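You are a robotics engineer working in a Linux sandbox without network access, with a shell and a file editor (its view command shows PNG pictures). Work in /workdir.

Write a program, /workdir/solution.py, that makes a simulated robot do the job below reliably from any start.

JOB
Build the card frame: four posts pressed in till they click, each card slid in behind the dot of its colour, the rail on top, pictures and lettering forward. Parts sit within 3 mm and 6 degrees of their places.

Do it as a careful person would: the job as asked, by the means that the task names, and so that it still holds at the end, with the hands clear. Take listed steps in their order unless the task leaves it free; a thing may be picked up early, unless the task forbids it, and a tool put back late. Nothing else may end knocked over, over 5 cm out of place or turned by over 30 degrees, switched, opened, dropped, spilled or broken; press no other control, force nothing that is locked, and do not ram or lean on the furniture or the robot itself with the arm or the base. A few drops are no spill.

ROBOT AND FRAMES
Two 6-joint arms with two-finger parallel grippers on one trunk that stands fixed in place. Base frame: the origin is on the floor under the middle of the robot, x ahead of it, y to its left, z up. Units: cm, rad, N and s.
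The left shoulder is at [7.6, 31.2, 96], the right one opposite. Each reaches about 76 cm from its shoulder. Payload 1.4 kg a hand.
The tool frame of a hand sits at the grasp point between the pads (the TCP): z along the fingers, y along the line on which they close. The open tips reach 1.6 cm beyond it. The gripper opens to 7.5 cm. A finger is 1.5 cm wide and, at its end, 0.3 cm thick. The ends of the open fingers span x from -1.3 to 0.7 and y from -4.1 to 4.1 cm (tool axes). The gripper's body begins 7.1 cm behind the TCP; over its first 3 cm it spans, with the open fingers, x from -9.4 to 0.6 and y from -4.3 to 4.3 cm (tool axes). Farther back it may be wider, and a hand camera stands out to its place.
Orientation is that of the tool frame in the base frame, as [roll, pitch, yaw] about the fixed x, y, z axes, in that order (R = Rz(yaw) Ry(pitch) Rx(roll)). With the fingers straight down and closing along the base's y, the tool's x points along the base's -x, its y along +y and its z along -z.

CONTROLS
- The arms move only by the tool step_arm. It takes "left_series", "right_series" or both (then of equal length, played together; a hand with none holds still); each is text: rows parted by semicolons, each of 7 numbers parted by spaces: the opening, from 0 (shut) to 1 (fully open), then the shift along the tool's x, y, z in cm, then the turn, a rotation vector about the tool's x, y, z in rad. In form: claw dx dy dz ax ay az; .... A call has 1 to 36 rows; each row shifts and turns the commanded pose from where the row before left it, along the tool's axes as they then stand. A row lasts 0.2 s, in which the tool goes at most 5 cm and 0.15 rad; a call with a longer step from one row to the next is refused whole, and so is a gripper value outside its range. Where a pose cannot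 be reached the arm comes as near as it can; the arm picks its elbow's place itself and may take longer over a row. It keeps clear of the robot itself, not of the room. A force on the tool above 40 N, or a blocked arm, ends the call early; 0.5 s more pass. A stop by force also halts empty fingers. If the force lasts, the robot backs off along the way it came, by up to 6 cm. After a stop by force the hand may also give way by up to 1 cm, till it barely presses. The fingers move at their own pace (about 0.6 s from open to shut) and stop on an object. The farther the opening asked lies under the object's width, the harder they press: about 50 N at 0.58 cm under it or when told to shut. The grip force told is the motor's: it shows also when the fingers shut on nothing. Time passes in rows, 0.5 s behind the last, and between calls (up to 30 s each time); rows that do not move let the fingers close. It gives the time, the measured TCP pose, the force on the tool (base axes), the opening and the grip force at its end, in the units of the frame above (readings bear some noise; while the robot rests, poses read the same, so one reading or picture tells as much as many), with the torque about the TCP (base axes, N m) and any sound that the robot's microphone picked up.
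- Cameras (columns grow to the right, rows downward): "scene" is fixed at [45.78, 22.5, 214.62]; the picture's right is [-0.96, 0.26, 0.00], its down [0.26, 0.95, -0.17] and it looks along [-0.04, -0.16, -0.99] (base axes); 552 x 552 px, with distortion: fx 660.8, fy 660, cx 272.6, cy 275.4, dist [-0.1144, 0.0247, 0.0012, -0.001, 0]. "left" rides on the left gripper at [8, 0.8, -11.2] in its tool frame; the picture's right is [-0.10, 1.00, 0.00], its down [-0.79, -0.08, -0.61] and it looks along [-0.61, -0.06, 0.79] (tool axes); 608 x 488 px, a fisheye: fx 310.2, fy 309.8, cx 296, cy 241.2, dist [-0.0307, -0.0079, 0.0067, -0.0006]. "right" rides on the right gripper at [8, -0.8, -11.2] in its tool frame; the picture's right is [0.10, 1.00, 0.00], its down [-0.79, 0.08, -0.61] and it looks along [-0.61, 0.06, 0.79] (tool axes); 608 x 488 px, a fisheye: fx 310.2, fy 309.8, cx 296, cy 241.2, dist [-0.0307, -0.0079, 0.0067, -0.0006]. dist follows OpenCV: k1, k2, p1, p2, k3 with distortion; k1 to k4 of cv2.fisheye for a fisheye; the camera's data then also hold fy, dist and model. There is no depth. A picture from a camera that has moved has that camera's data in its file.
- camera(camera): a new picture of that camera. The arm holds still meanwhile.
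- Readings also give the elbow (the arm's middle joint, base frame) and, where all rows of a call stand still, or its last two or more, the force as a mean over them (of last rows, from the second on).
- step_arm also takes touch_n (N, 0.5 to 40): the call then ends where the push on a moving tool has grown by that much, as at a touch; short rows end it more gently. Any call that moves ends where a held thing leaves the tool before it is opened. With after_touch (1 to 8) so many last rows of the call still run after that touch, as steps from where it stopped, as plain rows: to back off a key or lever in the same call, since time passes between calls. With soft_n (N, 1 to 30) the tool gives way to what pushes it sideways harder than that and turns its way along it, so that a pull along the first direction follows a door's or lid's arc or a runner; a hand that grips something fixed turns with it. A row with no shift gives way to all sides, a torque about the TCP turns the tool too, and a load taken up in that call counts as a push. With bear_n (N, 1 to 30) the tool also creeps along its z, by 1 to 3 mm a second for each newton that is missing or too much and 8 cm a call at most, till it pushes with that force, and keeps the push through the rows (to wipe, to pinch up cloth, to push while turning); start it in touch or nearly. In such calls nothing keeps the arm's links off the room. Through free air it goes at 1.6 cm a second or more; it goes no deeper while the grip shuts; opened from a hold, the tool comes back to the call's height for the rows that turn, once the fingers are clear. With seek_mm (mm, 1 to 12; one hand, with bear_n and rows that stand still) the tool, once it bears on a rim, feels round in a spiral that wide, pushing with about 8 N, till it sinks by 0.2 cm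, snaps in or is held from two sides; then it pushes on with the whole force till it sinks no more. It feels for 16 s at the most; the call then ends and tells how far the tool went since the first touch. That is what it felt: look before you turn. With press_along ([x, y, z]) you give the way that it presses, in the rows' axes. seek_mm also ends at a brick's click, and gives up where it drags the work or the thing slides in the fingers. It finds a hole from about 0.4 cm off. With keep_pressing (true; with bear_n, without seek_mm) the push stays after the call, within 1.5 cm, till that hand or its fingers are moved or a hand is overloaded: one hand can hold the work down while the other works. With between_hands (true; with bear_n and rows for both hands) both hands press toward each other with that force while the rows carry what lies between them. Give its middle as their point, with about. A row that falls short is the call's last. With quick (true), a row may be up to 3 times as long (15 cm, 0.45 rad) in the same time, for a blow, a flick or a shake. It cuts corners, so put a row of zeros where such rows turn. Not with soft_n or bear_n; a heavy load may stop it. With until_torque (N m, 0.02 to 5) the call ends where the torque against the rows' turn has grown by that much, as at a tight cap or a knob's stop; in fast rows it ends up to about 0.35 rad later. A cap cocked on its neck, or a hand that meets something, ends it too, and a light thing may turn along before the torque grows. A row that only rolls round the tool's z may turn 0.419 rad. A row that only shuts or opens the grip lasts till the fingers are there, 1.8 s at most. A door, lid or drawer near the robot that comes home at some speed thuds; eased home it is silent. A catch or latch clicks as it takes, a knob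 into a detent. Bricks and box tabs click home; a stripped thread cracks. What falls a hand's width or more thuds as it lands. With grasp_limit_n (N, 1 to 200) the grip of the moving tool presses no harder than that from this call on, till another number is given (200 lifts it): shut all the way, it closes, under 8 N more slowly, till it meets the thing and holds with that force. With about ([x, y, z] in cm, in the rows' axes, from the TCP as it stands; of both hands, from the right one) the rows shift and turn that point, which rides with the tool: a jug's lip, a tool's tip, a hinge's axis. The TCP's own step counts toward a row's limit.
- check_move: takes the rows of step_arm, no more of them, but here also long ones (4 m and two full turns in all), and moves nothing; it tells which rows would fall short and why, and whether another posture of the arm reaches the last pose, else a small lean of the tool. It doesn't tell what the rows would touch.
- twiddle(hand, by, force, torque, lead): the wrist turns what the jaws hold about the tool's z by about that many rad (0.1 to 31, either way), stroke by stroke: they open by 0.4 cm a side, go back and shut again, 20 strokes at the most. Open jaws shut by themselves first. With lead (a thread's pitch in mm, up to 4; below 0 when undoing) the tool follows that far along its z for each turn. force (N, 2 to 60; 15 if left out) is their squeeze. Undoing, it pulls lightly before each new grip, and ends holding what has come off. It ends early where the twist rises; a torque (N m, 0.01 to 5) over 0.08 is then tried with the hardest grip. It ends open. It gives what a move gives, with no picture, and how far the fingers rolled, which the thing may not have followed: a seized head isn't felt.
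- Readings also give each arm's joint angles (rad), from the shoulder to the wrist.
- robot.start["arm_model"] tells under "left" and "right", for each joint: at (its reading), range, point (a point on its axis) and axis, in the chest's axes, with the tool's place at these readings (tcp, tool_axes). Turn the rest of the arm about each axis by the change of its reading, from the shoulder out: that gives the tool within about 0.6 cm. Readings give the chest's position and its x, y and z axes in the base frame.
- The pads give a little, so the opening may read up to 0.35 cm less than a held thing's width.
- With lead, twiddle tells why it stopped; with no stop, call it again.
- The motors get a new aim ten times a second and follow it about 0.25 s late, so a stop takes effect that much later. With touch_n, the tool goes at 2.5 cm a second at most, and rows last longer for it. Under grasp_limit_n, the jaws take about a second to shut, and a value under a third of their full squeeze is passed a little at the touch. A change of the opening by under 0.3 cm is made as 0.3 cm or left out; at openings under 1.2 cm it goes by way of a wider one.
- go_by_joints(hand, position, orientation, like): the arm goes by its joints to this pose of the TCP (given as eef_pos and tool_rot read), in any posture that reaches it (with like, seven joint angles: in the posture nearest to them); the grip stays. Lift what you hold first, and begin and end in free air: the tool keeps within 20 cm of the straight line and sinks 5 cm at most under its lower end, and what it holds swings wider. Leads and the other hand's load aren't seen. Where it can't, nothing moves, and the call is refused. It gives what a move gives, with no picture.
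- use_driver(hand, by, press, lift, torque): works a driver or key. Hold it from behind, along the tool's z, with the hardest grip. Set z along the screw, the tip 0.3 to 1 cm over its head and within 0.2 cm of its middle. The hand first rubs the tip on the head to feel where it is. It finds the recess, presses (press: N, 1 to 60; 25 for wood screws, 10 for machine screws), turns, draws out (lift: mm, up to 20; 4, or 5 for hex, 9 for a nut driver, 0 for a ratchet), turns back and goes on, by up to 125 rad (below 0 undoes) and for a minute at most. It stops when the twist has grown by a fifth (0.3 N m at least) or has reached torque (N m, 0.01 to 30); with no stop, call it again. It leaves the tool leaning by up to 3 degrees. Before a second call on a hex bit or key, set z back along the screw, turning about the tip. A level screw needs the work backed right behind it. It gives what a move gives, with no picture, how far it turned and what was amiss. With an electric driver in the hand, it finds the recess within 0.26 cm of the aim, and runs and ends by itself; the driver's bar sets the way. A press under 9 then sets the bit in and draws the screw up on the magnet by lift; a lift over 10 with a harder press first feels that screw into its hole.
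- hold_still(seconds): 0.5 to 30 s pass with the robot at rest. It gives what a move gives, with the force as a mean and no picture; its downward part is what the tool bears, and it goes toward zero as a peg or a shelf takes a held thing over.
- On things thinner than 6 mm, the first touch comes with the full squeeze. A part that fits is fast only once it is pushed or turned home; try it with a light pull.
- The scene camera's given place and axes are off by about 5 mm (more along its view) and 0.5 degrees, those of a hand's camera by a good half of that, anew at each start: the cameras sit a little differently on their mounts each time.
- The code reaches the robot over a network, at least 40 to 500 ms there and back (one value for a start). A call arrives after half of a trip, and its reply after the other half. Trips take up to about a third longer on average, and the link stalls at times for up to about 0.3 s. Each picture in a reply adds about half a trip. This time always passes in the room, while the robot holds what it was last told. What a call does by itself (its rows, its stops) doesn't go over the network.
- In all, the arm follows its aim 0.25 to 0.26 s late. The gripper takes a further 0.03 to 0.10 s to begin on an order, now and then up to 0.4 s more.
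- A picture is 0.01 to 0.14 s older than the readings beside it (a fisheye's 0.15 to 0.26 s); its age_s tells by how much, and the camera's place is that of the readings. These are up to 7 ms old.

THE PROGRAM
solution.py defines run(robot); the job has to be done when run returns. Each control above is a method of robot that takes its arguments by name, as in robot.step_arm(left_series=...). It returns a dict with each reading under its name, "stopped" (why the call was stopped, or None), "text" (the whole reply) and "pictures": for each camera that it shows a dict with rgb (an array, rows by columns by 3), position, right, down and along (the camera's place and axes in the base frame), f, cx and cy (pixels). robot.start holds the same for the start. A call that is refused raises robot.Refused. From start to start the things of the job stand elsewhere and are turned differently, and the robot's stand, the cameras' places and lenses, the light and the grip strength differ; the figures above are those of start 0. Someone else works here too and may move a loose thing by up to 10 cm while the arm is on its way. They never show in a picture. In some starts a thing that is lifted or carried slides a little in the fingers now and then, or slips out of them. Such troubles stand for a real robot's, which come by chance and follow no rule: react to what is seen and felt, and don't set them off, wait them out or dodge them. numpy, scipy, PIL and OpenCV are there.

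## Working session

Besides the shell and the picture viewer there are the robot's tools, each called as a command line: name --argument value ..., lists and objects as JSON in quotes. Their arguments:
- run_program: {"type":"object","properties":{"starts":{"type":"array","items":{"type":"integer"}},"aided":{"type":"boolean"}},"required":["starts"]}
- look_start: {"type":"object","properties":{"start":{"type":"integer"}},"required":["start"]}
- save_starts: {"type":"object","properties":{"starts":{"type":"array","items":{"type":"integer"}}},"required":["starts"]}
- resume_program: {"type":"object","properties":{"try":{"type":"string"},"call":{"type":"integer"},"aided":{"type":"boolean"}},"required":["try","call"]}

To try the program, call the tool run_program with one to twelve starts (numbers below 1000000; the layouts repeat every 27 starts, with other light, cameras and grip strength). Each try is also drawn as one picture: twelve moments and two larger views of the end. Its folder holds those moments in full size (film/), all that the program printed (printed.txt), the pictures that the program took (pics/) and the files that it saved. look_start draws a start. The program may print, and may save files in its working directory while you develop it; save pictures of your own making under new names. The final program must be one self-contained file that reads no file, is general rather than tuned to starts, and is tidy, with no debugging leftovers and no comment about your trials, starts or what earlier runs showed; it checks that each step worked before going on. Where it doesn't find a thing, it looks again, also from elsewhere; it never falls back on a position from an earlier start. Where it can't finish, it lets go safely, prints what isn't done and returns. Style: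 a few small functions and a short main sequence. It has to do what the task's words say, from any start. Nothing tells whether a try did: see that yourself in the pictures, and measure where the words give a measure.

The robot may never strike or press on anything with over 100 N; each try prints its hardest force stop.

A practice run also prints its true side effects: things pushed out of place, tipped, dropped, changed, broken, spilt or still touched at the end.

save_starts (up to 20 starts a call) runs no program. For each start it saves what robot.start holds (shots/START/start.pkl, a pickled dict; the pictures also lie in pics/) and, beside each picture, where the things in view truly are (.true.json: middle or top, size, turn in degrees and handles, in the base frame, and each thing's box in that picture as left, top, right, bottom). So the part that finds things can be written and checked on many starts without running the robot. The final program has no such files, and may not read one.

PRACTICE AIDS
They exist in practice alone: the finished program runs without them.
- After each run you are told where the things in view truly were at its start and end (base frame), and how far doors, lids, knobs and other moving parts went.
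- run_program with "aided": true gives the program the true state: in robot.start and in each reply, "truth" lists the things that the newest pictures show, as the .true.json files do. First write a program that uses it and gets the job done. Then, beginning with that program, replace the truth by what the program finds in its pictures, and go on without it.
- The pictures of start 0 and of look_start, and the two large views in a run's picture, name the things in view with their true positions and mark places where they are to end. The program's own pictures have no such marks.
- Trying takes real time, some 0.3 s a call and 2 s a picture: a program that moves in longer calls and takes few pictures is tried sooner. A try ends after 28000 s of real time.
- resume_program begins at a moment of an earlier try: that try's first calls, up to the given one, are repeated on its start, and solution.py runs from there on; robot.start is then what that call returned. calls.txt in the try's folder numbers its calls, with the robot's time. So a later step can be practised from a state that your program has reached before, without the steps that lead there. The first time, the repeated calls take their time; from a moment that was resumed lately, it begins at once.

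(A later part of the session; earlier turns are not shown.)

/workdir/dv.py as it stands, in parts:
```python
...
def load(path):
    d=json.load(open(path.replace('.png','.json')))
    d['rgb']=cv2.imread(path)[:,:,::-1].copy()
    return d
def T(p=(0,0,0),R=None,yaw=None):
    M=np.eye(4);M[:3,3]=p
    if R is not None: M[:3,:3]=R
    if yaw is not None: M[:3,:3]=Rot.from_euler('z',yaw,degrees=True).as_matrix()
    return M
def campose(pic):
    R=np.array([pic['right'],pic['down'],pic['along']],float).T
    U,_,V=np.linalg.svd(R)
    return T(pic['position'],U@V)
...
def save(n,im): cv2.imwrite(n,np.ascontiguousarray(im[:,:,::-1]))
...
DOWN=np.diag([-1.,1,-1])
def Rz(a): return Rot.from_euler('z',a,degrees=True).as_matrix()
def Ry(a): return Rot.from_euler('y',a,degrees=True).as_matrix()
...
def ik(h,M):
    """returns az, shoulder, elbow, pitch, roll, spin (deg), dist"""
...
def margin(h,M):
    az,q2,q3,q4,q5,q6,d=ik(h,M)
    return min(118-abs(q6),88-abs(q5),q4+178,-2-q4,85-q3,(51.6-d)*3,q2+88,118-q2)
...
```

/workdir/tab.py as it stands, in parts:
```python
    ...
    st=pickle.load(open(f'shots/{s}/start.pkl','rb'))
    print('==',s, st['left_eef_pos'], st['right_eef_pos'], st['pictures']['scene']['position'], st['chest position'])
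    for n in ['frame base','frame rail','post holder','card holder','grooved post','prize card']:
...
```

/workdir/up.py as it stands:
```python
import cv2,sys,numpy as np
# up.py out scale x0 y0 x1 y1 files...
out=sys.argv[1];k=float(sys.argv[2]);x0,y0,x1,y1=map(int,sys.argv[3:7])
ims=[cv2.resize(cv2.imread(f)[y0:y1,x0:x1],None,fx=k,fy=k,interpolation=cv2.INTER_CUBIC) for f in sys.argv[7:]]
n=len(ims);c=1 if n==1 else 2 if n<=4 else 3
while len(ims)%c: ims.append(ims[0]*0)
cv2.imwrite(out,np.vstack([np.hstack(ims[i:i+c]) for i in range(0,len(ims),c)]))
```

```bash
cd /workdir; cat > dl.py <<'E'
"""development harness"""
from dv import *
import time
class Rob:
    def __init__(s,robot):
        s.robot=robot;s.r=robot.start;s.log=[]
        s.cmd={h:s.read(h) for h in('left','right')};s.g={h:min(1,s.r[h+'_grip_width']/7.5) for h in s.cmd}
    def read(s,h): return T(s.r[h+'_eef_pos'],Rot.from_euler('xyz',s.r[h+'_tool_rot']).as_matrix())
    def rows(s,A,B,g,step,n=None):
        rv=Rot.from_matrix(A[:3,:3].T@B[:3,:3]).as_rotvec();d=B[:3,3]-A[:3,3]
        n=n or max(1,int(np.ceil(max(np.linalg.norm(d)/step,np.linalg.norm(rv)/0.12))))
        out=[];R=A[:3,:3]
        for i in range(n):
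            out.append(' '.join('%.5f'%v for v in [g,*(R.T@d/n),*(rv/n)]));R=R@Rot.from_rotvec(rv/n).as_matrix()
        return out
    def path(s,h,Ms,g=None,step=3.,quiet=False,**kw):
        if g is not None: s.g[h]=g
        rows=[];A=s.cmd[h]
        for M in Ms: rows+=s.rows(A,M,s.g[h],step);A=M
        for i in range(0,len(rows),36):
            s.r=s.robot.step_arm(**{h+'_series':';'.join(rows[i:i+36])},**kw)
        s.cmd[h]=M;Q=s.read(h)
        s.log.append(dict(h=h,cmd=M,read=Q,r={k:v for k,v in s.r.items() if k!='pictures'}))
        if not quiet: print(h,'t',s.r['time_s'],'cmd',M[:3,3],'err',Q[:3,3]-M[:3,3],np.degrees(Rot.from_matrix(Q[:3,:3]@M[:3,:3].T).as_rotvec()),'dq',(ik(h,Q)-ik(h,M))[:6],s.r[h+'_ft_force'],s.r[h+'_grip_width'],s.r['stopped'] or '')
        return s.r
    def go(s,h,M,g=None,**kw): return s.path(h,[M],g,**kw)
    def pic(s,c):
        r=s.robot.camera(camera=c);p=dict(r['pictures'][c])
        p.update(cam=c,truth=r.get('truth'),r={k:v for k,v in s.r.items() if k!='pictures'},cmd=dict(s.cmd))
        s.log.append(dict(pic=p));s.dump();return p
    def dump(s): pickle.dump(s.log,open('log.pkl','wb'))
def tool(p,yaw=0,tilt=0): return T(p,Rz(yaw)@DOWN@Ry(tilt))
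E
cat > solution.py <<'E'
import sys; sys.path.insert(0,'/workdir')
from dl import *
def run(robot):
    R=Rob(robot)
    def shot(h,*a):
        M=tool(*a)
        if margin(h,M)<2: print('skip',a,ik(h,M));return
        R.go(h,M);R.go(h,M,quiet=True);R.pic(h)
    for a in [((36,30,97),0,0),((42,33,94),-25,0),((42,33,94),-70,0),((44,33,94),-110,-20),((44,30,95),-90,-45),((44,20,95),-90,0),((44,10,92),-90,-30),((44,0,90),-90,-50),((44,-5,88),-90,-60),((44,10,88),-45,-20),((40,10,86),0,0),((40,10,95),0,-20),((40,15,97),40,0),((40,22,97),80,0),((30,30,97),0,0)]:
        shot('left',*a)
    for a in [((36,-20,97),0,0),((42,-20,93),45,0),((42,-20,92),90,0),((46,-20,92),90,-30),((44,-5,97),90,-30),((44,8,97),90,-50),((44,8,86),90,-20),((40,0,86),45,0),((38,0,84),0,0),((38,-5,95),0,-25),((44,-10,95),-45,0),((44,-15,95),-85,20),((40,-25,92),-90,0),((30,-15,97),0,0)]:
        shot('right',*a)
    R.go('left',tool((30,14,100),0,0));R.pic('right');R.pic('left')
    R.go('left',tool((32,12,100),-80,-60));R.pic('left');R.pic('scene')
    R.go('left',tool((30,35,100),0,0))
    # push the base away from the robot with shut fingers
    R.go('right',tool((38,2,90)),g=0)
    R.go('right',tool((38,2,78.2)),step=1.5)
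    R.pic('right')
    R.go('right',tool((46,4,78.2)),step=.7)
    R.pic('right')
    R.go('right',tool((42,4,78.2)),step=.7)
    R.go('right',tool((38,0,97)))
    R.pic('right')
E
```

```text
(no output)
```

run_program --starts '[1]' --aided true

```text
start 1: the program ran to its end; ended at 100 s after 99 calls; force stops 0; side effects: none; picture: runs/005_start1/film.png
truly, at the start (base frame, cm): frame base middle [44.0, 6.1, 76.1], turned -95.0 degrees; prize card middle [52.1, -22.2, 81.1], turned -93.0 degrees; prize card middle [46.2, -19.5, 81.1], turned -93.0 degrees; prize card middle [40.1, -21.7, 81.1], turned -93.0 degrees; frame rail middle [34.0, 3.2, 75.8], turned -98.0 degrees; grooved post middle [39.9, 38.2, 82.4], turned -115.0 degrees; grooved post middle [49.0, 34.1, 82.4], turned -115.0 degrees; grooved post middle [37.6, 33.1, 82.4], turned -115.0 degrees; grooved post middle [46.7, 29.0, 82.4], turned -115.0 degrees; card holder middle [46.1, -20.7, 76.3], turned -93.0 degrees; post holder middle [43.3, 33.6, 76.1], turned -115.0 degrees; quarter coin middle [59.3, -42.0, 75.5], turned -174.0 degrees; quarter coin middle [59.3, -38.4, 75.5], turned 4.0 degrees; nickel coin middle [59.3, -45.6, 75.5], turned -3.0 degrees; plastic drawer tag middle [57.0, -26.0, 75.3], turned -90.0 degrees; coin dish middle [61.5, -42.0, 75.7], turned -90.0 degrees
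truly, at the end (base frame, cm): frame base middle [44.2, 6.1, 76.1], turned -94.0 degrees; prize card middle [52.1, -22.2, 81.1], turned -93.0 degrees; prize card middle [46.2, -19.5, 81.1], turned -93.0 degrees; prize card middle [40.1, -21.7, 81.1], turned -93.0 degrees; frame rail middle [34.0, 3.2, 75.8], turned -98.0 degrees; grooved post middle [39.9, 38.2, 82.4], turned -115.0 degrees; grooved post middle [49.0, 34.1, 82.4], turned -115.0 degrees; grooved post middle [37.6, 33.1, 82.4], turned -115.0 degrees; grooved post middle [46.7, 29.0, 82.4], turned -115.0 degrees; post holder middle [43.3, 33.6, 76.1], turned -115.0 degrees; card holder middle [46.1, -20.7, 76.3], turned -93.0 degrees; block battery middle [58.5, -8.5, 75.8], turned -90.0 degrees; battery tester test button middle [62.7, 1.0, 77.8], slid to -0.0 (shut 0.0, open 0.3); plastic drawer tag middle [57.0, -18.0, 75.3], turned -90.0 degrees; colored pencil middle [64.0, 16.4, 83.3], turned 0.0 degrees; block battery middle [63.5, -8.5, 75.8], turned -90.0 degrees
truly, parts that move: battery tester test button slides from 0 (shut) to 3 (open) mm: -0 at the start, -0 to -0 on the way, -0 at the end; tag printer clear button slides from 0 (shut) to 3 (open) mm: -0 at the start, -0 to -0 on the way, -0 at the end; tag printer m button slides from 0 (shut) to 3 (open) mm: -0 at the start, -0 to -0 on the way, -0 at the end; tag printer print button slides from 0 (shut) to 3 (open) mm: -0 at the start, -0 to -0 on the way, -0 at the end; tag printer o button slides from 0 (shut) to 3 (open) mm: -0 at the start, -0 to -0 on the way, -0 at the end; tag printer s button slides from 0 (shut) to 3 (open) mm: -0 at the start, -0 to -0 on the way, -0 at the end
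r [ 0.21 -0.13  0.96] [ 0.199 -1.086 -0.51 ] dq [-0.069 -0.877 -0.495  0.323 -0.652 -0.093] [1.6, 0.9, 1.4] 7.5 
right t 57.4 cmd [44.  8. 86.] err [ 0.15 -0.04  0.42] [ 0.512 -0.086 -0.101] dq [-0.243 -0.321 -0.272  0.194  0.336  0.063] [-2.4, -3.4, 0.5] 7.5 
right t 60.5 cmd [40.  0. 86.] err [-0.19  0.27 -0.73] [0.022 0.429 0.583] dq [ 0.328  0.691  0.4   -0.785  0.302  0.256] [3.2, 3.5, 0.0] 7.5 
right t 63.4 cmd [38.  0. 84.] err [-0.24  0.03 -0.57] [-0.323  0.916  0.266] dq [ 0.116  0.988 -0.318  0.242  0.333  0.153] [2.9, 1.9, -0.7] 7.5 
right t 65.8 cmd [38. -5. 95.] err [ 0.09  0.05 -0.28] [ 0.399  0.819 -0.311] dq [-0.382  0.644 -0.366  0.143  0.813 -0.217] [3.2, 2.6, 1.0] 7.5 
right t 69.0 cmd [ 44. -10.  95.] err [-0.16 -0.04  0.28] [-0.256 -0.714  0.564] dq [ 0.243 -1.024  0.972 -0.511 -0.508  0.323] [-6.5, -3.1, -1.9] 7.5 
right t 71.9 cmd [ 44. -15.  95.] err [-0.02  0.02 -0.47] [-0.54   0.2    0.486] dq [ 0.211  0.523  0.095 -0.247 -0.504  0.3  ] [3.7, 0.4, -0.3] 7.5 
right t 74.2 cmd [ 40. -25.  92.] err [ 0.14  0.31 -0.2 ] [ 0.287  0.607 -0.101] dq [ 0.369  0.933 -0.7    0.366  0.302 -0.469] [2.8, 0.7, -0.6] 7.5 
right t 78.5 cmd [ 30. -15.  97.] err [ 0.05 -0.06 -0.32] [ 0.027  0.515 -0.779] dq [-0.367  0.415  0.323 -0.294  0.265 -0.411] [1.4, 0.1, -0.1] 7.5 
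left t 81.1 cmd [ 30.  14. 100.] err [ 0.01 -0.01 -0.13] [-0.378 -0.114 -0.034] dq [ 0.129 -0.259  0.592 -0.618 -0.274 -0.163] [-1.8, 1.5, -1.7] 7.5 
left t 85.0 cmd [ 32.  12. 100.] err [-0.07  0.    0.18] [ 0.167 -0.221  0.751] dq [-0.304 -0.887  0.362 -0.576  0.792  1.18 ] [0.9, -1.1, 0.8] 7.5 
left t 88.9 cmd [ 30.  35. 100.] err [-0.17 -0.28 -0.19] [-0.38  -0.514 -0.494] dq [-0.299 -0.908  1.306 -0.839 -0.463 -0.194] [0.4, 0.0, -0.6] 7.5 
right t 90.8 cmd [38.  2. 90.] err [-0.04 -0.23  0.46] [ 0.607 -0.114  0.092] dq [-0.299 -1.4    1.515 -0.598  0.383  0.39 ] [-5.8, -5.6, -1.8] 0.0 
right t 93.1 cmd [38.   2.  78.2] err [0.27 0.19 0.95] [ 1.008 -0.515  0.096] dq [-0.179 -1.122 -0.182  0.253  0.422  0.271] [-3.0, -1.8, 1.4] 0.0 
right t 95.6 cmd [46.   4.  78.2] err [-5.7  -1.33  0.96] [-2.416  5.599  0.838] dq [ 2.242 -3.878  6.309  3.435  1.67  -1.318] [-6.0, -0.8, 3.1] 0.0 
right t 97.5 cmd [42.   4.  78.2] err [-3.05 -0.93 -0.43] [0.089 1.318 0.205] dq [  1.142 -11.59   24.302 -11.778   0.934  -0.929] [3.7, 3.1, -0.5] 0.0 
right t 99.5 cmd [38.  0. 97.] err [-2.99 -0.83 -0.92] [ 0.206  1.203 -0.025] dq [  1.275 -18.405  36.933 -17.752   0.942  -1.294] [2.8, 2.7, 0.3] 0.0
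```

```bash
cd /workdir; cut -c1-250 runs/005_start1/printed.txt | head -24; python3 -c "
import pickle
L=pickle.load(open('runs/005_start1/log.pkl','rb'))
for e in L[-8:]:
    if 'r' in e: print(e['cmd'][:3,3]); print('\n'.join(l for l in e['r']['text'].split('\n') if not l.startswith(('left','chest')))); print()
"; ls runs/005_start1/pics/*.png | tail -12
```

```text
left t 2.4 cmd [36. 30. 97.] err [0.02 0.01 0.16] [-0.206 -0.573 -0.092] dq [ 0.105 -0.5    0.18  -0.252 -0.208 -0.197] [-1.8, 0.7, -0.1] 7.5 
left t 4.7 cmd [42. 33. 94.] err [-0.34 -0.19  0.26] [-0.138  0.191  0.1  ] dq [-0.194 -0.654  0.412  0.436 -0.134  0.294] [-0.1, -0.9, 0.4] 7.5 
left t 7.6 cmd [42. 33. 94.] err [-0.06  0.19 -0.35] [-0.096  0.917  0.697] dq [ 0.373  0.916 -0.456  0.454 -0.123  0.324] [5.4, -0.5, 0.1] 7.5 
skip ((44, 33, 94), -110, -20) [   6.602   28.913  -13.621   -6.035  -17.807 -118.055   44.111]
left t 10.8 cmd [44. 30. 95.] err [-0.06  0.03  0.05] [ 0.596 -0.066 -0.153] dq [-0.162 -0.315  0.146 -0.148  0.551  0.178] [-3.5, -2.5, -1.5] 7.5 
left t 13.7 cmd [44. 20. 95.] err [-0.09 -0.02  0.14] [-0.63  -0.09  -0.217] dq [ 0.15  -0.554  0.42  -0.172 -0.559 -0.365] [-4.5, 2.4, -1.1] 7.5 
left t 16.1 cmd [44. 10. 92.] err [ 0.06  0.14 -0.37] [0.72 0.53 0.17] dq [ 0.017  0.795 -0.519  0.459  0.488  0.06 ] [5.0, -0.9, 0.4] 7.5 
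left t 18.4 cmd [44.  0. 90.] err [0.39 0.26 0.67] [ 0.091 -0.76   0.285] dq [ 0.375 -0.489 -0.818  0.943  0.334 -0.395] [-0.4, 1.1, 1.3] 7.5 
left t 20.3 cmd [44. -5. 88.] err [0.5  0.11 0.64] [-0.002 -1.163  0.708] dq [ 0.188 -0.679 -0.276 -0.028  0.79  -0.022] [0.7, -0.7, 2.3] 7.5 
left t 23.5 cmd [44. 10. 88.] err [-0.05 -0.33  0.18] [-0.59  -0.702 -0.781] dq [-0.324 -0.622  0.672 -0.905 -0.344 -0.366] [-3.8, 2.9, -0.1] 7.5 
left t 26.6 cmd [40. 10. 86.] err [-0.01 -0.12  0.2 ] [-0.609 -0.571 -0.323] dq [-0.069 -0.775  0.739 -0.752 -0.277 -0.252] [-1.6, 1.0, -0.3] 7.5 
left t 28.8 cmd [40. 10. 95.] err [ 0.14  0.01 -0.29] [-0.248  0.806 -0.054] dq [ 0.407  0.813 -0.531  0.231 -0.739 -0.261] [0.4, 0.4, 0.1] 7.5 
left t 31.6 cmd [40. 15. 97.] err [ 0.08 -0.02  0.02] [ 0.26  -0.455 -0.49 ] dq [-0.184 -0.076 -0.021 -0.255  0.387 -0.306] [-3.7, -0.3, -1.3] 7.5 
left t 34.3 cmd [40. 22. 97.] err [ 0.01  0.03 -0.26] [ 0.221  0.577 -0.611] dq [-0.032  0.694 -0.338  0.239  0.162 -0.578] [2.6, -0.8, -0.2] 7.5 
left t 38.3 cmd [30. 30. 97.] err [ 0.09 -0.05 -0.13] [0.319 0.402 0.319] dq [-0.236  0.581 -0.245  0.067  0.317  0.556] [2.2, -0.6, 0.8] 7.5 
right t 41.4 cmd [ 36. -20.  97.] err [-0.1  -0.08  0.14] [ 0.092 -0.286  0.206] dq [-0.058 -0.549  0.367 -0.118  0.009  0.264] [-3.9, -1.4, -1.5] 7.5 
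right t 44.3 cmd [ 42. -20.  93.] err [-0.3  -0.19  0.34] [ 0.024  0.024 -0.505] dq [-0.18  -0.837  0.526  0.326  0.03  -0.325] [1.5, 0.1, 0.4] 7.5 
right t 47.2 cmd [ 42. -20.  92.] err [ 0.14 -0.14 -0.27] [-0.111  0.665 -0.7  ] dq [-0.36   1.01  -0.852  0.501  0.144 -0.34 ] [1.4, 1.0, 0.2] 7.5 
right t 49.6 cmd [ 46. -20.  92.] err [-0.26  0.04  0.43] [-0.493 -0.179 -0.114] dq [ 0.322 -0.904  0.296  0.279 -0.546 -0.45 ] [-2.8, -0.5, -1.1] 7.5 
right t 52.3 cmd [44. -5. 97.] err [-0.12 -0.01  0.33] [ 0.598 -0.521  0.198] dq [-0.054 -1.001  0.967 -0.626  0.337  0.186] [-4.9, -2.2, -1.9] 7.5 
right t 54.8 cmd [44.  8. 97.] err [ 0.21 -0.13  0.96] [ 0.199 -1.086 -0.51 ] dq [-0.069 -0.877 -0.495  0.323 -0.652 -0.093] [1.6, 0.9, 1.4] 7.5 
right t 57.4 cmd [44.  8. 86.] err [ 0.15 -0.04  0.42] [ 0.512 -0.086 -0.101] dq [-0.243 -0.321 -0.272  0.194  0.336  0.063] [-2.4, -3.4, 0.5] 7.5 
right t 60.5 cmd [40.  0. 86.] err [-0.19  0.27 -0.73] [0.022 0.429 0.583] dq [ 0.328  0.691  0.4   -0.785  0.302  0.256] [3.2, 3.5, 0.0] 7.5 
right t 63.4 cmd [38.  0. 84.] err [-0.24  0.03 -0.57] [-0.323  0.916  0.266] dq [ 0.116  0.988 -0.318  0.242  0.333  0.153] [2.9, 1.9, -0.7] 7.5 
[38.  2. 90.]
time_s: 90.8
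right_eef_pos: [37.96, 1.77, 90.46]
right_tool_rot: [3.131, 0.002, -3.14]
right_ft_force: [-5.8, -5.6, -1.8]
right_wrist_torque: [0.0, 0.01, -0.01]
right_grip_width: 0.0
right_grasp_force: 37.1
right_joint angles: [0.716, 0.92, 0.0, 0.792, 1.421, 1.564, 0.714]
right_elbow: [23.38, -14.91, 112.0]
right joints allow a turn about the tool's z of: [1.222, -2.793]

[38.   2.  78.2]
time_s: 93.1
right_eef_pos: [38.27, 2.19, 79.15]
right_tool_rot: [3.124, 0.009, -3.14]
right_ft_force: [-3.0, -1.8, 1.4]
right_wrist_torque: [-0.01, 0.0, 0.0]
right_grip_width: 0.0
right_grasp_force: 37.1
right_joint angles: [0.719, 0.998, 0.0, 1.098, 1.028, 1.564, 0.716]
right_elbow: [24.19, -14.12, 110.29]
right joints allow a turn about the tool's z of: [1.222, -2.793]

[46.   4.  78.2]
time_s: 95.6
right_eef_pos: [40.3, 2.67, 79.16]
right_tool_rot: [-3.1, -0.098, -3.129]
right_ft_force: [-6.0, -0.8, 3.1]
right_wrist_torque: [-0.03, 0.02, -0.02]
right_grip_width: 0.0
right_grasp_force: 36.9
right_joint angles: [0.693, 1.384, 0.0, 0.358, 1.503, 1.541, 0.677]
right_elbow: [27.54, -12.21, 100.91]
right hand out of reach, approached as far as the arm can: row 9 (row 9: the arm can't take that pose from this posture; short by 0.7 cm and 0.0 rad)
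right joints allow a turn about the tool's z of: [1.396, 0.0]

[42.   4.  78.2]
time_s: 97.5
right_eef_pos: [38.95, 3.07, 77.77]
right_tool_rot: [3.14, -0.023, -3.138]
right_ft_force: [3.7, 3.1, -0.5]
right_wrist_torque: [0.02, 0.06, 0.01]
right_grip_width: 0.0
right_grasp_force: 37.6
right_joint angles: [0.719, 1.117, 0.0, 0.929, 1.112, 1.555, 0.716]
right_elbow: [25.33, -13.0, 107.6]
right joints allow a turn about the tool's z of: [1.222, -2.793]

[38.  0. 97.]
time_s: 99.5
right_eef_pos: [35.01, -0.83, 96.08]
right_tool_rot: [3.138, -0.021, -3.142]
right_ft_force: [2.8, 2.7, 0.3]
right_wrist_torque: [0.05, 0.01, -0.03]
right_grip_width: 0.0
right_grasp_force: 37.7
right_joint angles: [0.712, 0.744, 0.0, 0.885, 1.525, 1.555, 0.71]
right_elbow: [20.99, -17.01, 115.4]
right joints allow a turn about the tool's z of: [1.222, 0.0]

runs/005_start1/pics/083_right.png
runs/005_start1/pics/087_right.png
runs/005_start1/pics/090_right.png
runs/005_start1/pics/094_right.png
runs/005_start1/pics/098_right.png
runs/005_start1/pics/100_right.png
runs/005_start1/pics/101_left.png
runs/005_start1/pics/104_left.png
runs/005_start1/pics/105_scene.png
runs/005_start1/pics/110_right.png
runs/005_start1/pics/112_right.png
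runs/005_start1/pics/116_right.png
```

```bash
cd /workdir; ls runs/005_start1/pics/*.png | xargs -n1 basename | tr '\n' ' '; P=runs/005_start1/pics; python3 up.py v/a.png 1.0 0 0 608 488 $P/0{12,16,19,23,26,30}_left.png 2>/dev/null; python3 - <<'E'
import pickle,cv2,numpy as np
L=[e['pic'] for e in pickle.load(open('runs/005_start1/log.pkl','rb')) if 'pic' in e]
def m(ids,n):
    ims=[cv2.resize(L[i]['rgb'][:,:,::-1],(608,488)) for i in ids]
    cv2.imwrite(n,np.vstack([np.hstack(ims[i:i+3]) for i in range(0,len(ims),3)]))
m([2,3,4,6,7,16,17,19,28,29,30,32],'v/a.png')
E
```

```text
000_left.png 000_right.png 000_scene.png 003_left.png 007_left.png 010_left.png 014_left.png 017_left.png 021_left.png 024_left.png 027_left.png 031_left.png 034_left.png 038_left.png 041_left.png 045_left.png 048_left.png 052_right.png 055_right.png 059_right.png 062_right.png 066_right.png 069_right.png 073_right.png 076_right.png 080_right.png 083_right.png 087_right.png 090_right.png 094_right.png 098_right.png 100_right.png 101_left.png 104_left.png 105_scene.png 110_right.png 112_right.png 116_right.png 
```

View /workdir/v/a.png

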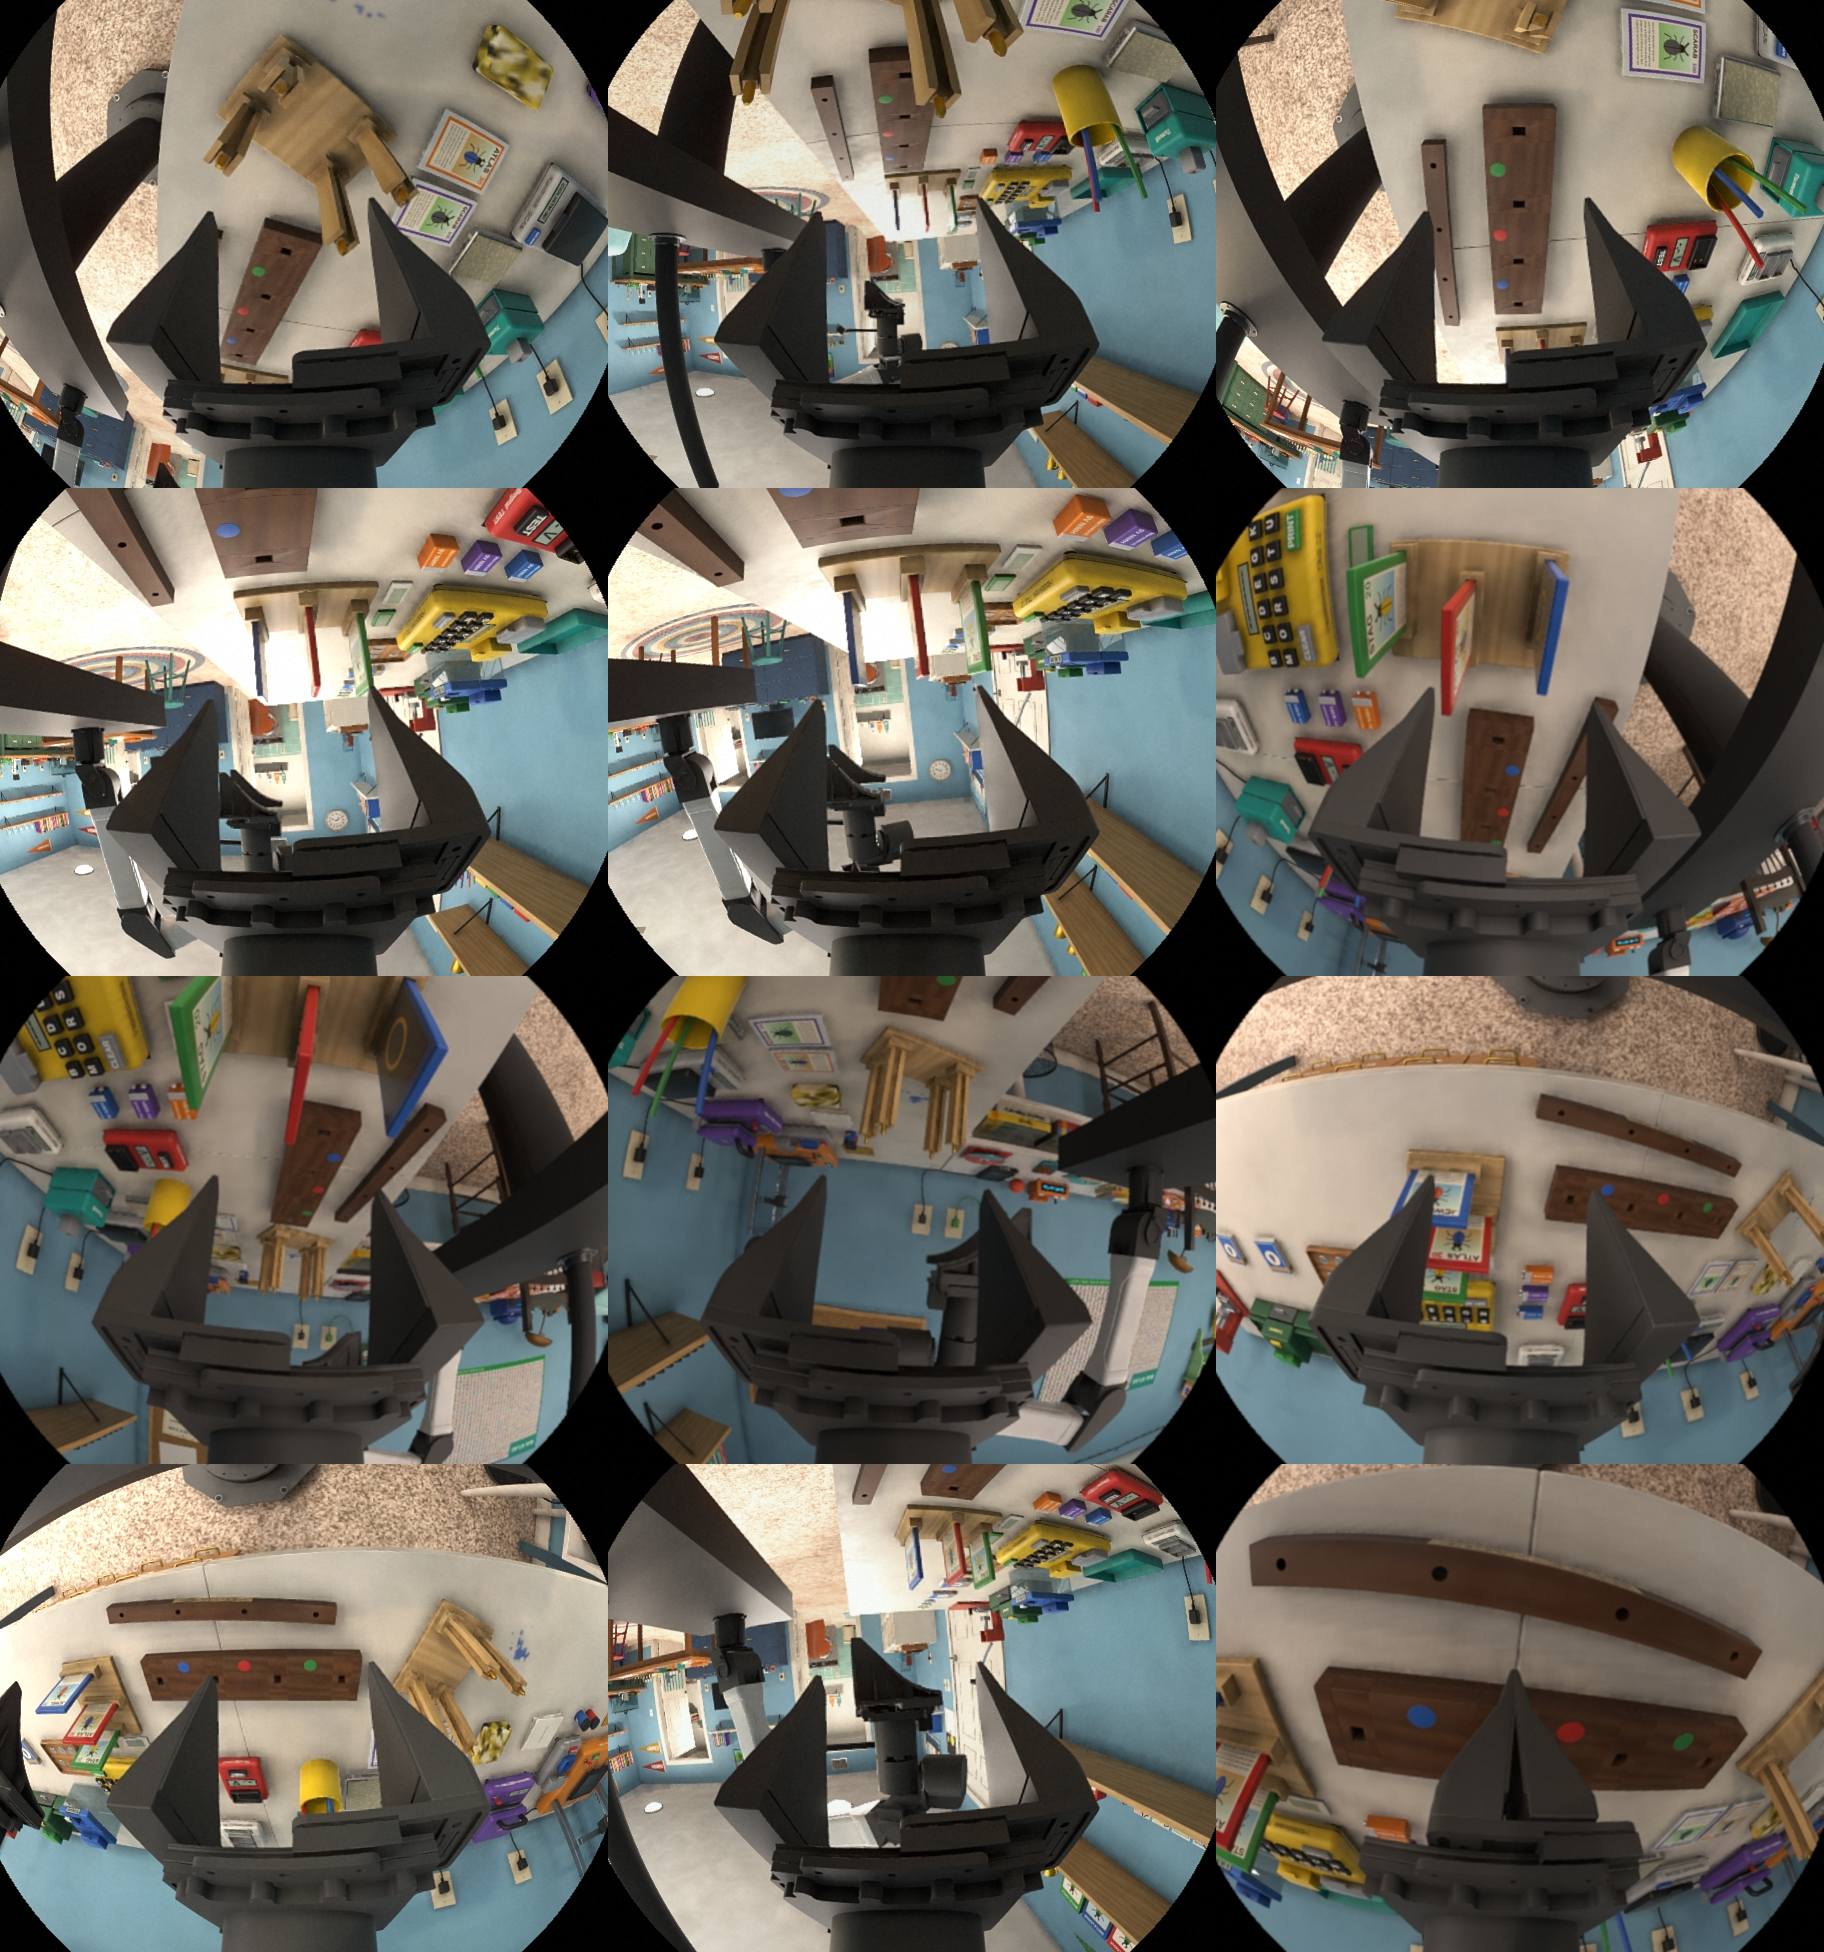

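```bash
cd /workdir; cat > solution.py <<'E'
import sys; sys.path.insert(0,'/workdir')
from dl import *
def run(robot):
    R=Rob(robot)
    def shot(h,*a,**k):
        M=tool(*a)
        if margin(h,M)<2: print('skip',a,ik(h,M));return
        R.go(h,M,**k);R.go(h,M,quiet=True);R.pic(h)
    shot('left',(36,33,97),-25,0)
    shot('left',(42,31,92),-25,0)
    shot('left',(41.5,31.2,87),-25,0,g=.35)
    shot('left',(41.5,31.2,84),-25,0)
    R.go('left',tool((41.5,31.2,97),-25,0))
    R.go('left',tool((37,8,95),0,-15),g=0)
    R.go('left',tool((38,7,77.6),0,-15),step=1.5)
    R.pic('left')
    R.go('left',tool((47,6,77.6),0,-25),step=.7)
    R.pic('left')
    R.go('left',tool((42,6,78),0,-25),step=.7)
    R.go('left',tool((38,10,97),0,-15))
    R.pic('left')
E
```

```text
(no output)
```

run_program --starts '[1]' --aided true

```text
start 1: the program ran to its end; ended at 23 s after 21 calls; force stops 0; side effects: none; picture: runs/006_start1/film.png
truly, at the start (base frame, cm): frame base middle [44.0, 6.1, 76.1], turned -95.0 degrees; prize card middle [52.1, -22.2, 81.1], turned -93.0 degrees; prize card middle [46.2, -19.5, 81.1], turned -93.0 degrees; prize card middle [40.1, -21.7, 81.1], turned -93.0 degrees; frame rail middle [34.0, 3.2, 75.8], turned -98.0 degrees; grooved post middle [39.9, 38.2, 82.4], turned -115.0 degrees; grooved post middle [49.0, 34.1, 82.4], turned -115.0 degrees; grooved post middle [37.6, 33.1, 82.4], turned -115.0 degrees; grooved post middle [46.7, 29.0, 82.4], turned -115.0 degrees; card holder middle [46.1, -20.7, 76.3], turned -93.0 degrees; post holder middle [43.3, 33.6, 76.1], turned -115.0 degrees; quarter coin middle [59.3, -42.0, 75.5], turned -174.0 degrees; quarter coin middle [59.3, -38.4, 75.5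], turned 4.0 degrees; nickel coin middle [59.3, -45.6, 75.5], turned -3.0 degrees; plastic drawer tag middle [57.0, -26.0, 75.3], turned -90.0 degrees; coin dish middle [61.5, -42.0, 75.7], turned -90.0 degrees
truly, at the end (base frame, cm): frame base middle [45.2, 5.9, 76.1], turned -95.0 degrees; prize card middle [52.1, -22.2, 81.1], turned -93.0 degrees; prize card middle [46.2, -19.5, 81.1], turned -93.0 degrees; prize card middle [40.1, -21.7, 81.1], turned -93.0 degrees; frame rail middle [34.0, 3.2, 75.8], turned -98.0 degrees; grooved post middle [39.9, 38.2, 82.4], turned -115.0 degrees; grooved post middle [49.0, 34.1, 82.4], turned -115.0 degrees; grooved post middle [37.6, 33.1, 82.4], turned -115.0 degrees; grooved post middle [46.7, 29.0, 82.4], turned -115.0 degrees; colored pencil middle [64.0, 16.4, 83.3], turned 0.0 degrees; colored pencil middle [66.5, 12.1, 83.3], turned 0.0 degrees; post holder middle [43.3, 33.6, 76.1], turned -115.0 degrees; battery tester test button middle [62.7, 1.0, 77.8], slid to -0.0 (shut 0.0, open 0.3); block battery middle [58.5, -8.5, 75.8], turned -90.0 degrees; card holder middle [46.1, -20.7, 76.3], turned -93.0 degrees; pencil cup middle [66.5, 15.0, 79.0], turned 0.0 degrees
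truly, parts that move: battery tester test button slides from 0 (shut) to 3 (open) mm: -0 at the start, -0 to -0 on the way, -0 at the end
left t 2.2 cmd [36. 33. 97.] err [-0.17  0.08  0.21] [-0.148 -0.373 -0.015] dq [ 0.223 -0.727  0.373 -0.013 -0.162 -0.237] [-3.6, 0.6, -1.4] 7.5 
left t 4.2 cmd [42. 31. 92.] err [-0.4   0.13  0.2 ] [-0.346  0.288 -0.014] dq [ 0.321 -0.716  0.646  0.352 -0.35  -0.337] [-4.5, 0.7, 0.0] 7.5 
left t 6.1 cmd [41.5 31.2 87. ] err [ 0.18 -0.05  0.43] [-0.212 -0.533 -0.072] dq [ 0.01  -0.413 -0.483  0.359 -0.203 -0.081] [1.1, -0.3, 0.5] 2.64 
left t 7.9 cmd [41.5 31.2 84. ] err [ 0.19 -0.07  0.49] [-0.191 -0.353 -0.13 ] dq [-0.032 -0.373 -0.681  0.698 -0.185 -0.097] [0.5, -0.4, 0.9] 2.64 
left t 10.3 cmd [41.5 31.2 97. ] err [-0.14 -0.01 -0.64] [-0.162  1.087 -0.067] dq [ 0.05   0.692  0.592 -0.199 -0.178 -0.119] [-0.4, 0.4, -1.4] 2.64 
left t 12.6 cmd [37.  8. 95.] err [-0.48  0.21  0.14] [-0.088  0.39  -0.229] dq [-0.027 -0.927  0.925  0.249 -0.333 -0.136] [-3.2, 2.9, -1.0] 0.0 
left t 15.6 cmd [38.   7.  77.6] err [ 0.27 -0.25  0.69] [-0.696 -0.299 -0.097] dq [ 0.105 -0.711 -0.634  0.68  -0.426 -0.113] [0.7, 0.2, 1.4] 0.0 
left t 18.9 cmd [47.   6.  77.6] err [-6.15  0.65  0.37] [ 2.677 12.427 -3.032] dq [-1.85  -2.19   1.334 12.738 -4.713  0.082] [-12.2, 0.5, 9.2] 0.0 
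left t 21.2 cmd [42.  6. 78.] err [-1.44  0.51 -0.16] [ 1.507  3.78  -0.96 ] dq [-0.148  0.054 -0.543  4.321 -1.219 -0.457] [-0.8, -0.4, 2.3] 0.0 
left t 23.2 cmd [38. 10. 97.] err [ 0.01 -0.05 -0.7 ] [0.587 0.619 0.188] dq [-0.132  0.903  0.312 -0.34   0.233  0.279] [-0.1, -0.7, -0.7] 0.0
```

```bash
cd /workdir; cat >> dv.py <<'E'
def fk(h,q,jac=False):
    """q in deg: az, shoulder, elbow, pitch, roll, spin"""
    M=T((6,30 if h=='left' else -30,96));P=[];A=[]
    for off,ax,a in zip([(0,0,0),(2,0,0),(0,0,26.4),(24.5,0,6),(0,0,-7.4),(0,0,0)],[2,1,1,1,0,2],q):
        e=np.eye(3)[ax];M=M@T(off,Rot.from_rotvec(e*np.radians(a)).as_matrix());P.append(M[:3,3]);A.append(M[:3,:3]@e)
    M=M@T((-4.4,0,-16.63),DOWN)
    if jac: return M,np.array([[*np.cross(a,M[:3,3]-p),*a] for p,a in zip(P,A)]).T
    return M
E
cat > t6.py <<'E'
from dv import *
for run in ('005','006'):
  L=[e for e in pickle.load(open(f'runs/{run}_start1/log.pkl','rb')) if 'r' in e]
  for h in ('left','right'):
    D=[];Tq=[]
    for e in L:
        if e['h']!=h or 'reach' in e['r']['text']: 
            if e['h']==h: break
            continue
        q=ik(h,e['read'])[:6];M,J=fk(h,q,True);J[:3]/=100
        Tq.append(J.T@np.r_[e['r'][h+'_ft_force'],e['r'][h+'_wrist_torque']]);D.append(np.radians(q-ik(h,e['cmd'])[:6]))
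    D=np.array(D);Tq=np.array(Tq)
    if len(D)==0: continue
    k=(D*Tq).sum(0)/(D*D).sum(0)
    print(run,h,k,(Tq-k*D).std(0),Tq.std(0))
    if run=='006':
        for d,t in zip(D,Tq): print(np.degrees(d),t)
E
python3 t6.py; python3 - <<'E'
import pickle,cv2,numpy as np
L=[e['pic'] for e in pickle.load(open('runs/006_start1/log.pkl','rb')) if 'pic' in e]
ims=[cv2.resize(L[i]['rgb'][:400,:,::-1],None,fx=1.55,fy=1.55,interpolation=cv2.INTER_CUBIC) for i in (2,3,4,5)]
cv2.imwrite('v/a.png',np.vstack([np.hstack(ims[i:i+2]) for i in range(0,len(ims),2)]))
E
```

```text
005 left [ 18.655  -4.085  57.69  -38.503   0.607   0.82 ] [0.309 0.387 0.644 0.497 0.094 0.094] [0.319 0.39  0.819 0.595 0.095 0.094]
005 right [ -5.283 -14.7    65.445 -29.715   4.689  10.166] [0.232 0.438 0.716 0.816 0.091 0.112] [0.233 0.487 1.002 0.841 0.097 0.125]
006 left [81.374 22.701 65.225 10.174 11.637  0.133] [0.113 0.529 0.283 0.516 0.097 0.05 ] [0.737 0.61  0.765 0.726 0.288 0.05 ]
[ 0.223 -0.727  0.373 -0.013 -0.162 -0.237] [0.25  0.348 1.173 0.808 0.075 0.003]
[ 0.272 -0.744  0.374 -0.078 -0.257 -0.4  ] [ 0.096  0.446  0.711  0.252 -0.004  0.01 ]
[ 0.321 -0.716  0.646  0.352 -0.35  -0.337] [0.29  0.221 1.266 1.133 0.093 0.046]
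[ 0.321 -0.739  0.681  0.341 -0.35  -0.336] [0.427 0.229 0.913 0.746 0.159 0.014]
[ 0.01  -0.413 -0.483  0.359 -0.203 -0.081] [-0.1   -0.203 -0.388 -0.187 -0.029  0.012]
[-0.004 -0.419 -0.497  0.379 -0.203 -0.067] [-0.113 -0.225 -0.26  -0.078 -0.008  0.002]
[-0.032 -0.373 -0.681  0.698 -0.185 -0.097] [-0.178 -0.331 -0.316 -0.057 -0.03  -0.023]
[ 0.009 -0.358 -0.73   0.76  -0.248 -0.138] [-0.029 -0.409 -0.305  0.003 -0.026  0.009]
[ 0.05   0.692  0.592 -0.199 -0.178 -0.119] [ 0.166  0.416  0.333 -0.015  0.061  0.011]
[-0.027 -0.927  0.925  0.249 -0.333 -0.136] [ 0.138  0.388  1.368  1.06   0.053 -0.17 ]
[ 0.105 -0.711 -0.634  0.68  -0.426 -0.113] [ 0.237 -0.596 -0.477 -0.124  0.064  0.007]
[-1.85  -2.19   1.334 12.738 -4.713  0.082] [-2.694 -1.838  1.822  2.48  -1.07  -0.02 ]
[-0.148  0.054 -0.543  4.321 -1.219 -0.457] [-0.316 -0.806 -0.352  0.053 -0.084  0.014]
[-0.132  0.903  0.312 -0.34   0.233  0.279] [-0.224  0.197  0.061 -0.115 -0.06   0.049]
```

View /workdir/v/a.png

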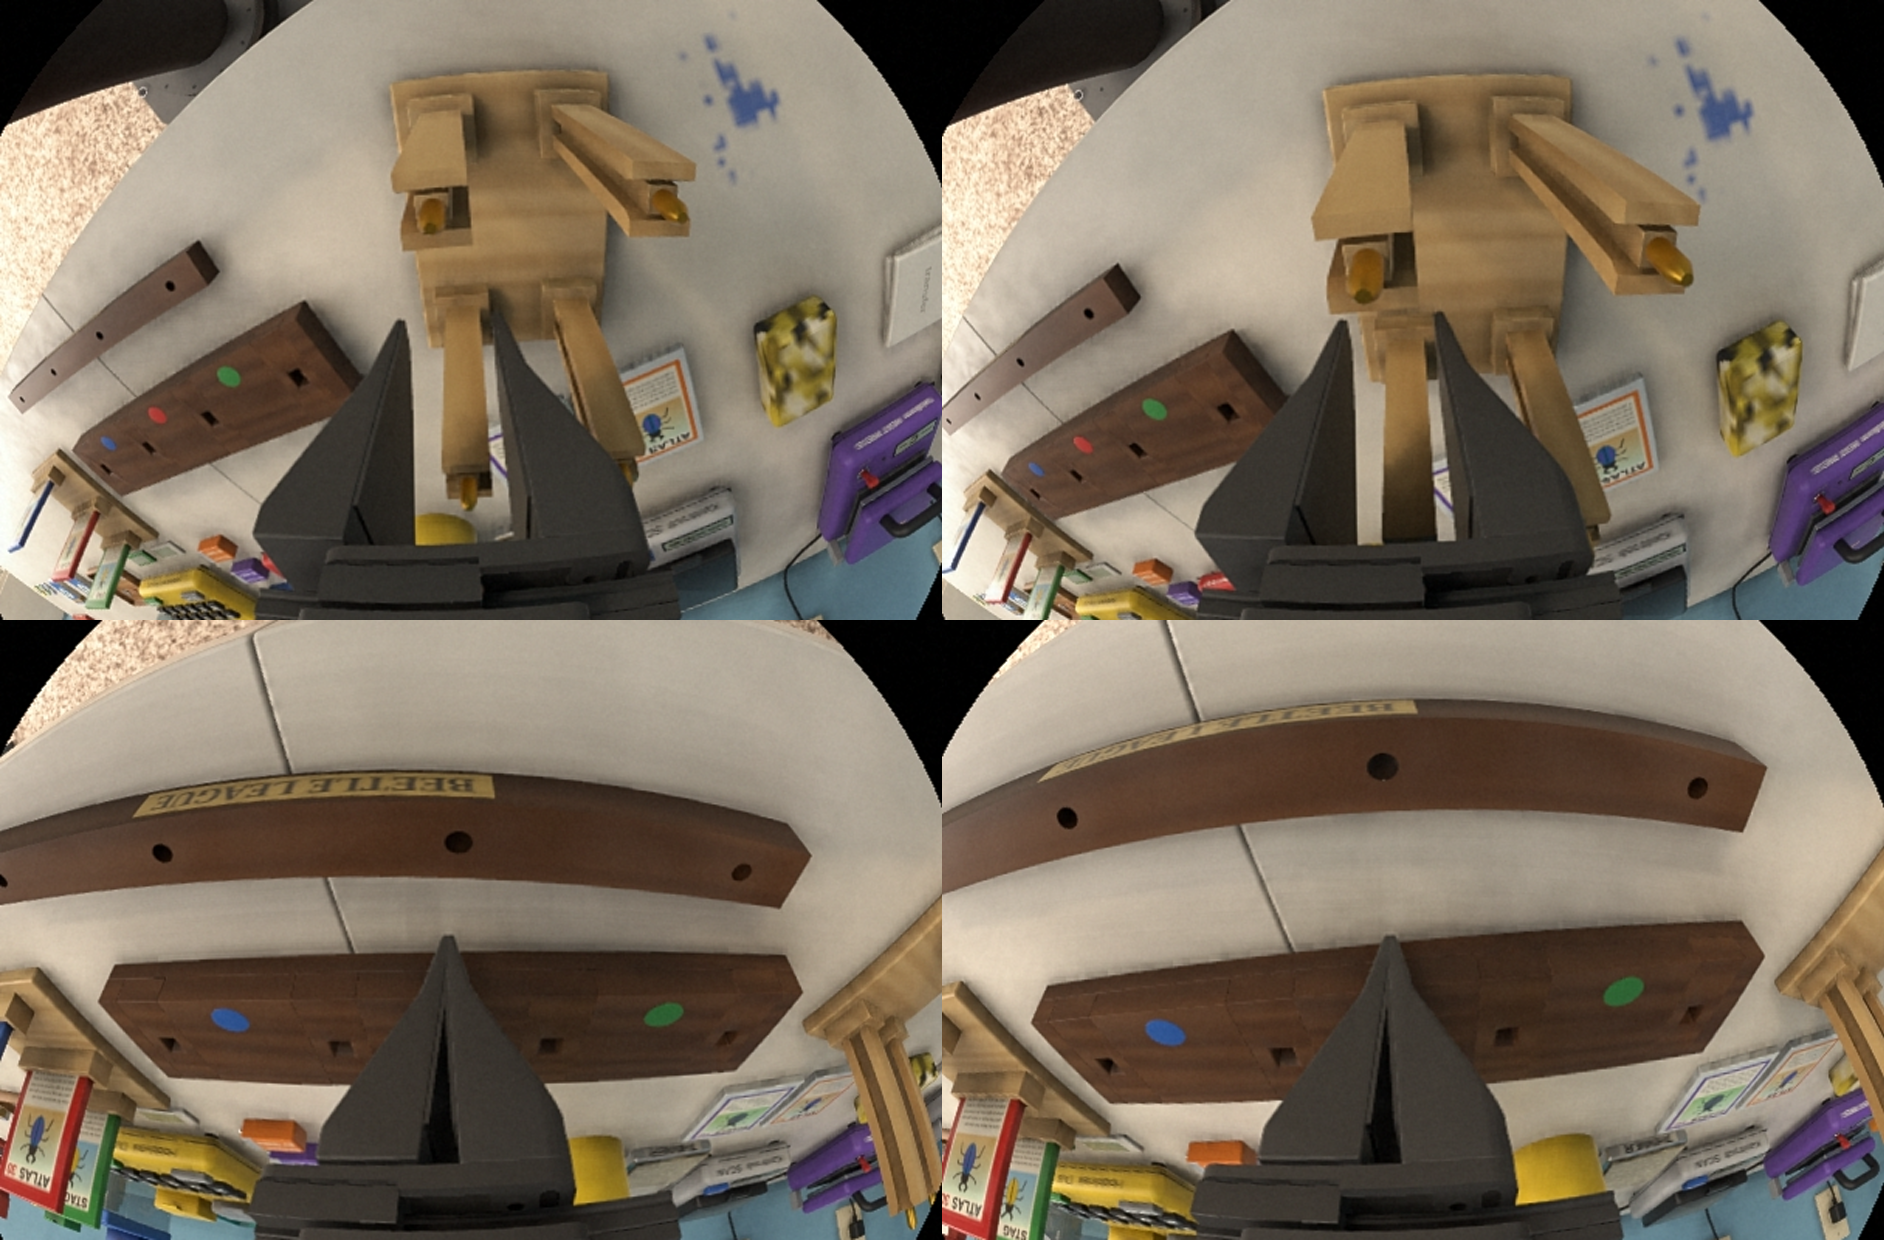

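```bash
cd /workdir; cat > t7.py <<'E'
from dv import *
L=[e['pic'] for e in pickle.load(open('runs/006_start1/log.pkl','rb')) if 'pic' in e]
p=L[0];print({k:v for k,v in p.items() if k not in('rgb','truth','r','cmd')})
for i in (0,2,4):
    p=L[i];r=p['r'];print(np.linalg.inv(T(r['left_eef_pos'],Rot.from_euler('xyz',r['left_tool_rot']).as_matrix()))@campose(p))
def grid(im,x0,y0,x1,y1,k,gain=1.6):
    o=cv2.resize(np.clip(im[y0:y1,x0:x1]*gain,0,255).astype(np.uint8),None,fx=k,fy=k,interpolation=cv2.INTER_CUBIC)
    for x in range(x0,x1,20): cv2.putText(o,str(x),(int((x-x0+.5)*k),12),0,.4,(255,0,0));cv2.line(o,(int((x-x0+.5)*k),0),(int((x-x0+.5)*k),20),(255,0,0))
    return o
save('v/a.png',np.vstack([grid(L[i]['rgb'],80,180,520,420,4) for i in (0,2)]))
E
python3 t7.py
```

```text
{'position': array([ 28.84,  37.32, 108.24]), 'right': array([0.51 , 0.86 , 0.001]), 'down': array([ 0.676, -0.401,  0.619]), 'along': array([ 0.533, -0.315, -0.786]), 'f': 310.2, 'cx': 296.0, 'cy': 241.2, 'fy': 309.8, 'dist': array([-0.031, -0.008,  0.007, -0.001]), 'model': 'fisheye', 'age_s': 0.232, 'cam': 'left'}
[[ -0.096  -0.788  -0.609   8.052]
 [  0.995  -0.076  -0.059   0.844]
 [ -0.     -0.612   0.791 -11.103]
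 [  0.      0.      0.      1.   ]]
[[ -0.097  -0.787  -0.61    8.027]
 [  0.995  -0.077  -0.06    0.858]
 [  0.     -0.613   0.79  -11.1  ]
 [  0.      0.      0.      1.   ]]
[[ -0.096  -0.787  -0.609   8.031]
 [  0.995  -0.076  -0.059   0.837]
 [ -0.     -0.612   0.791 -11.124]
 [  0.      0.      0.      1.   ]]
```

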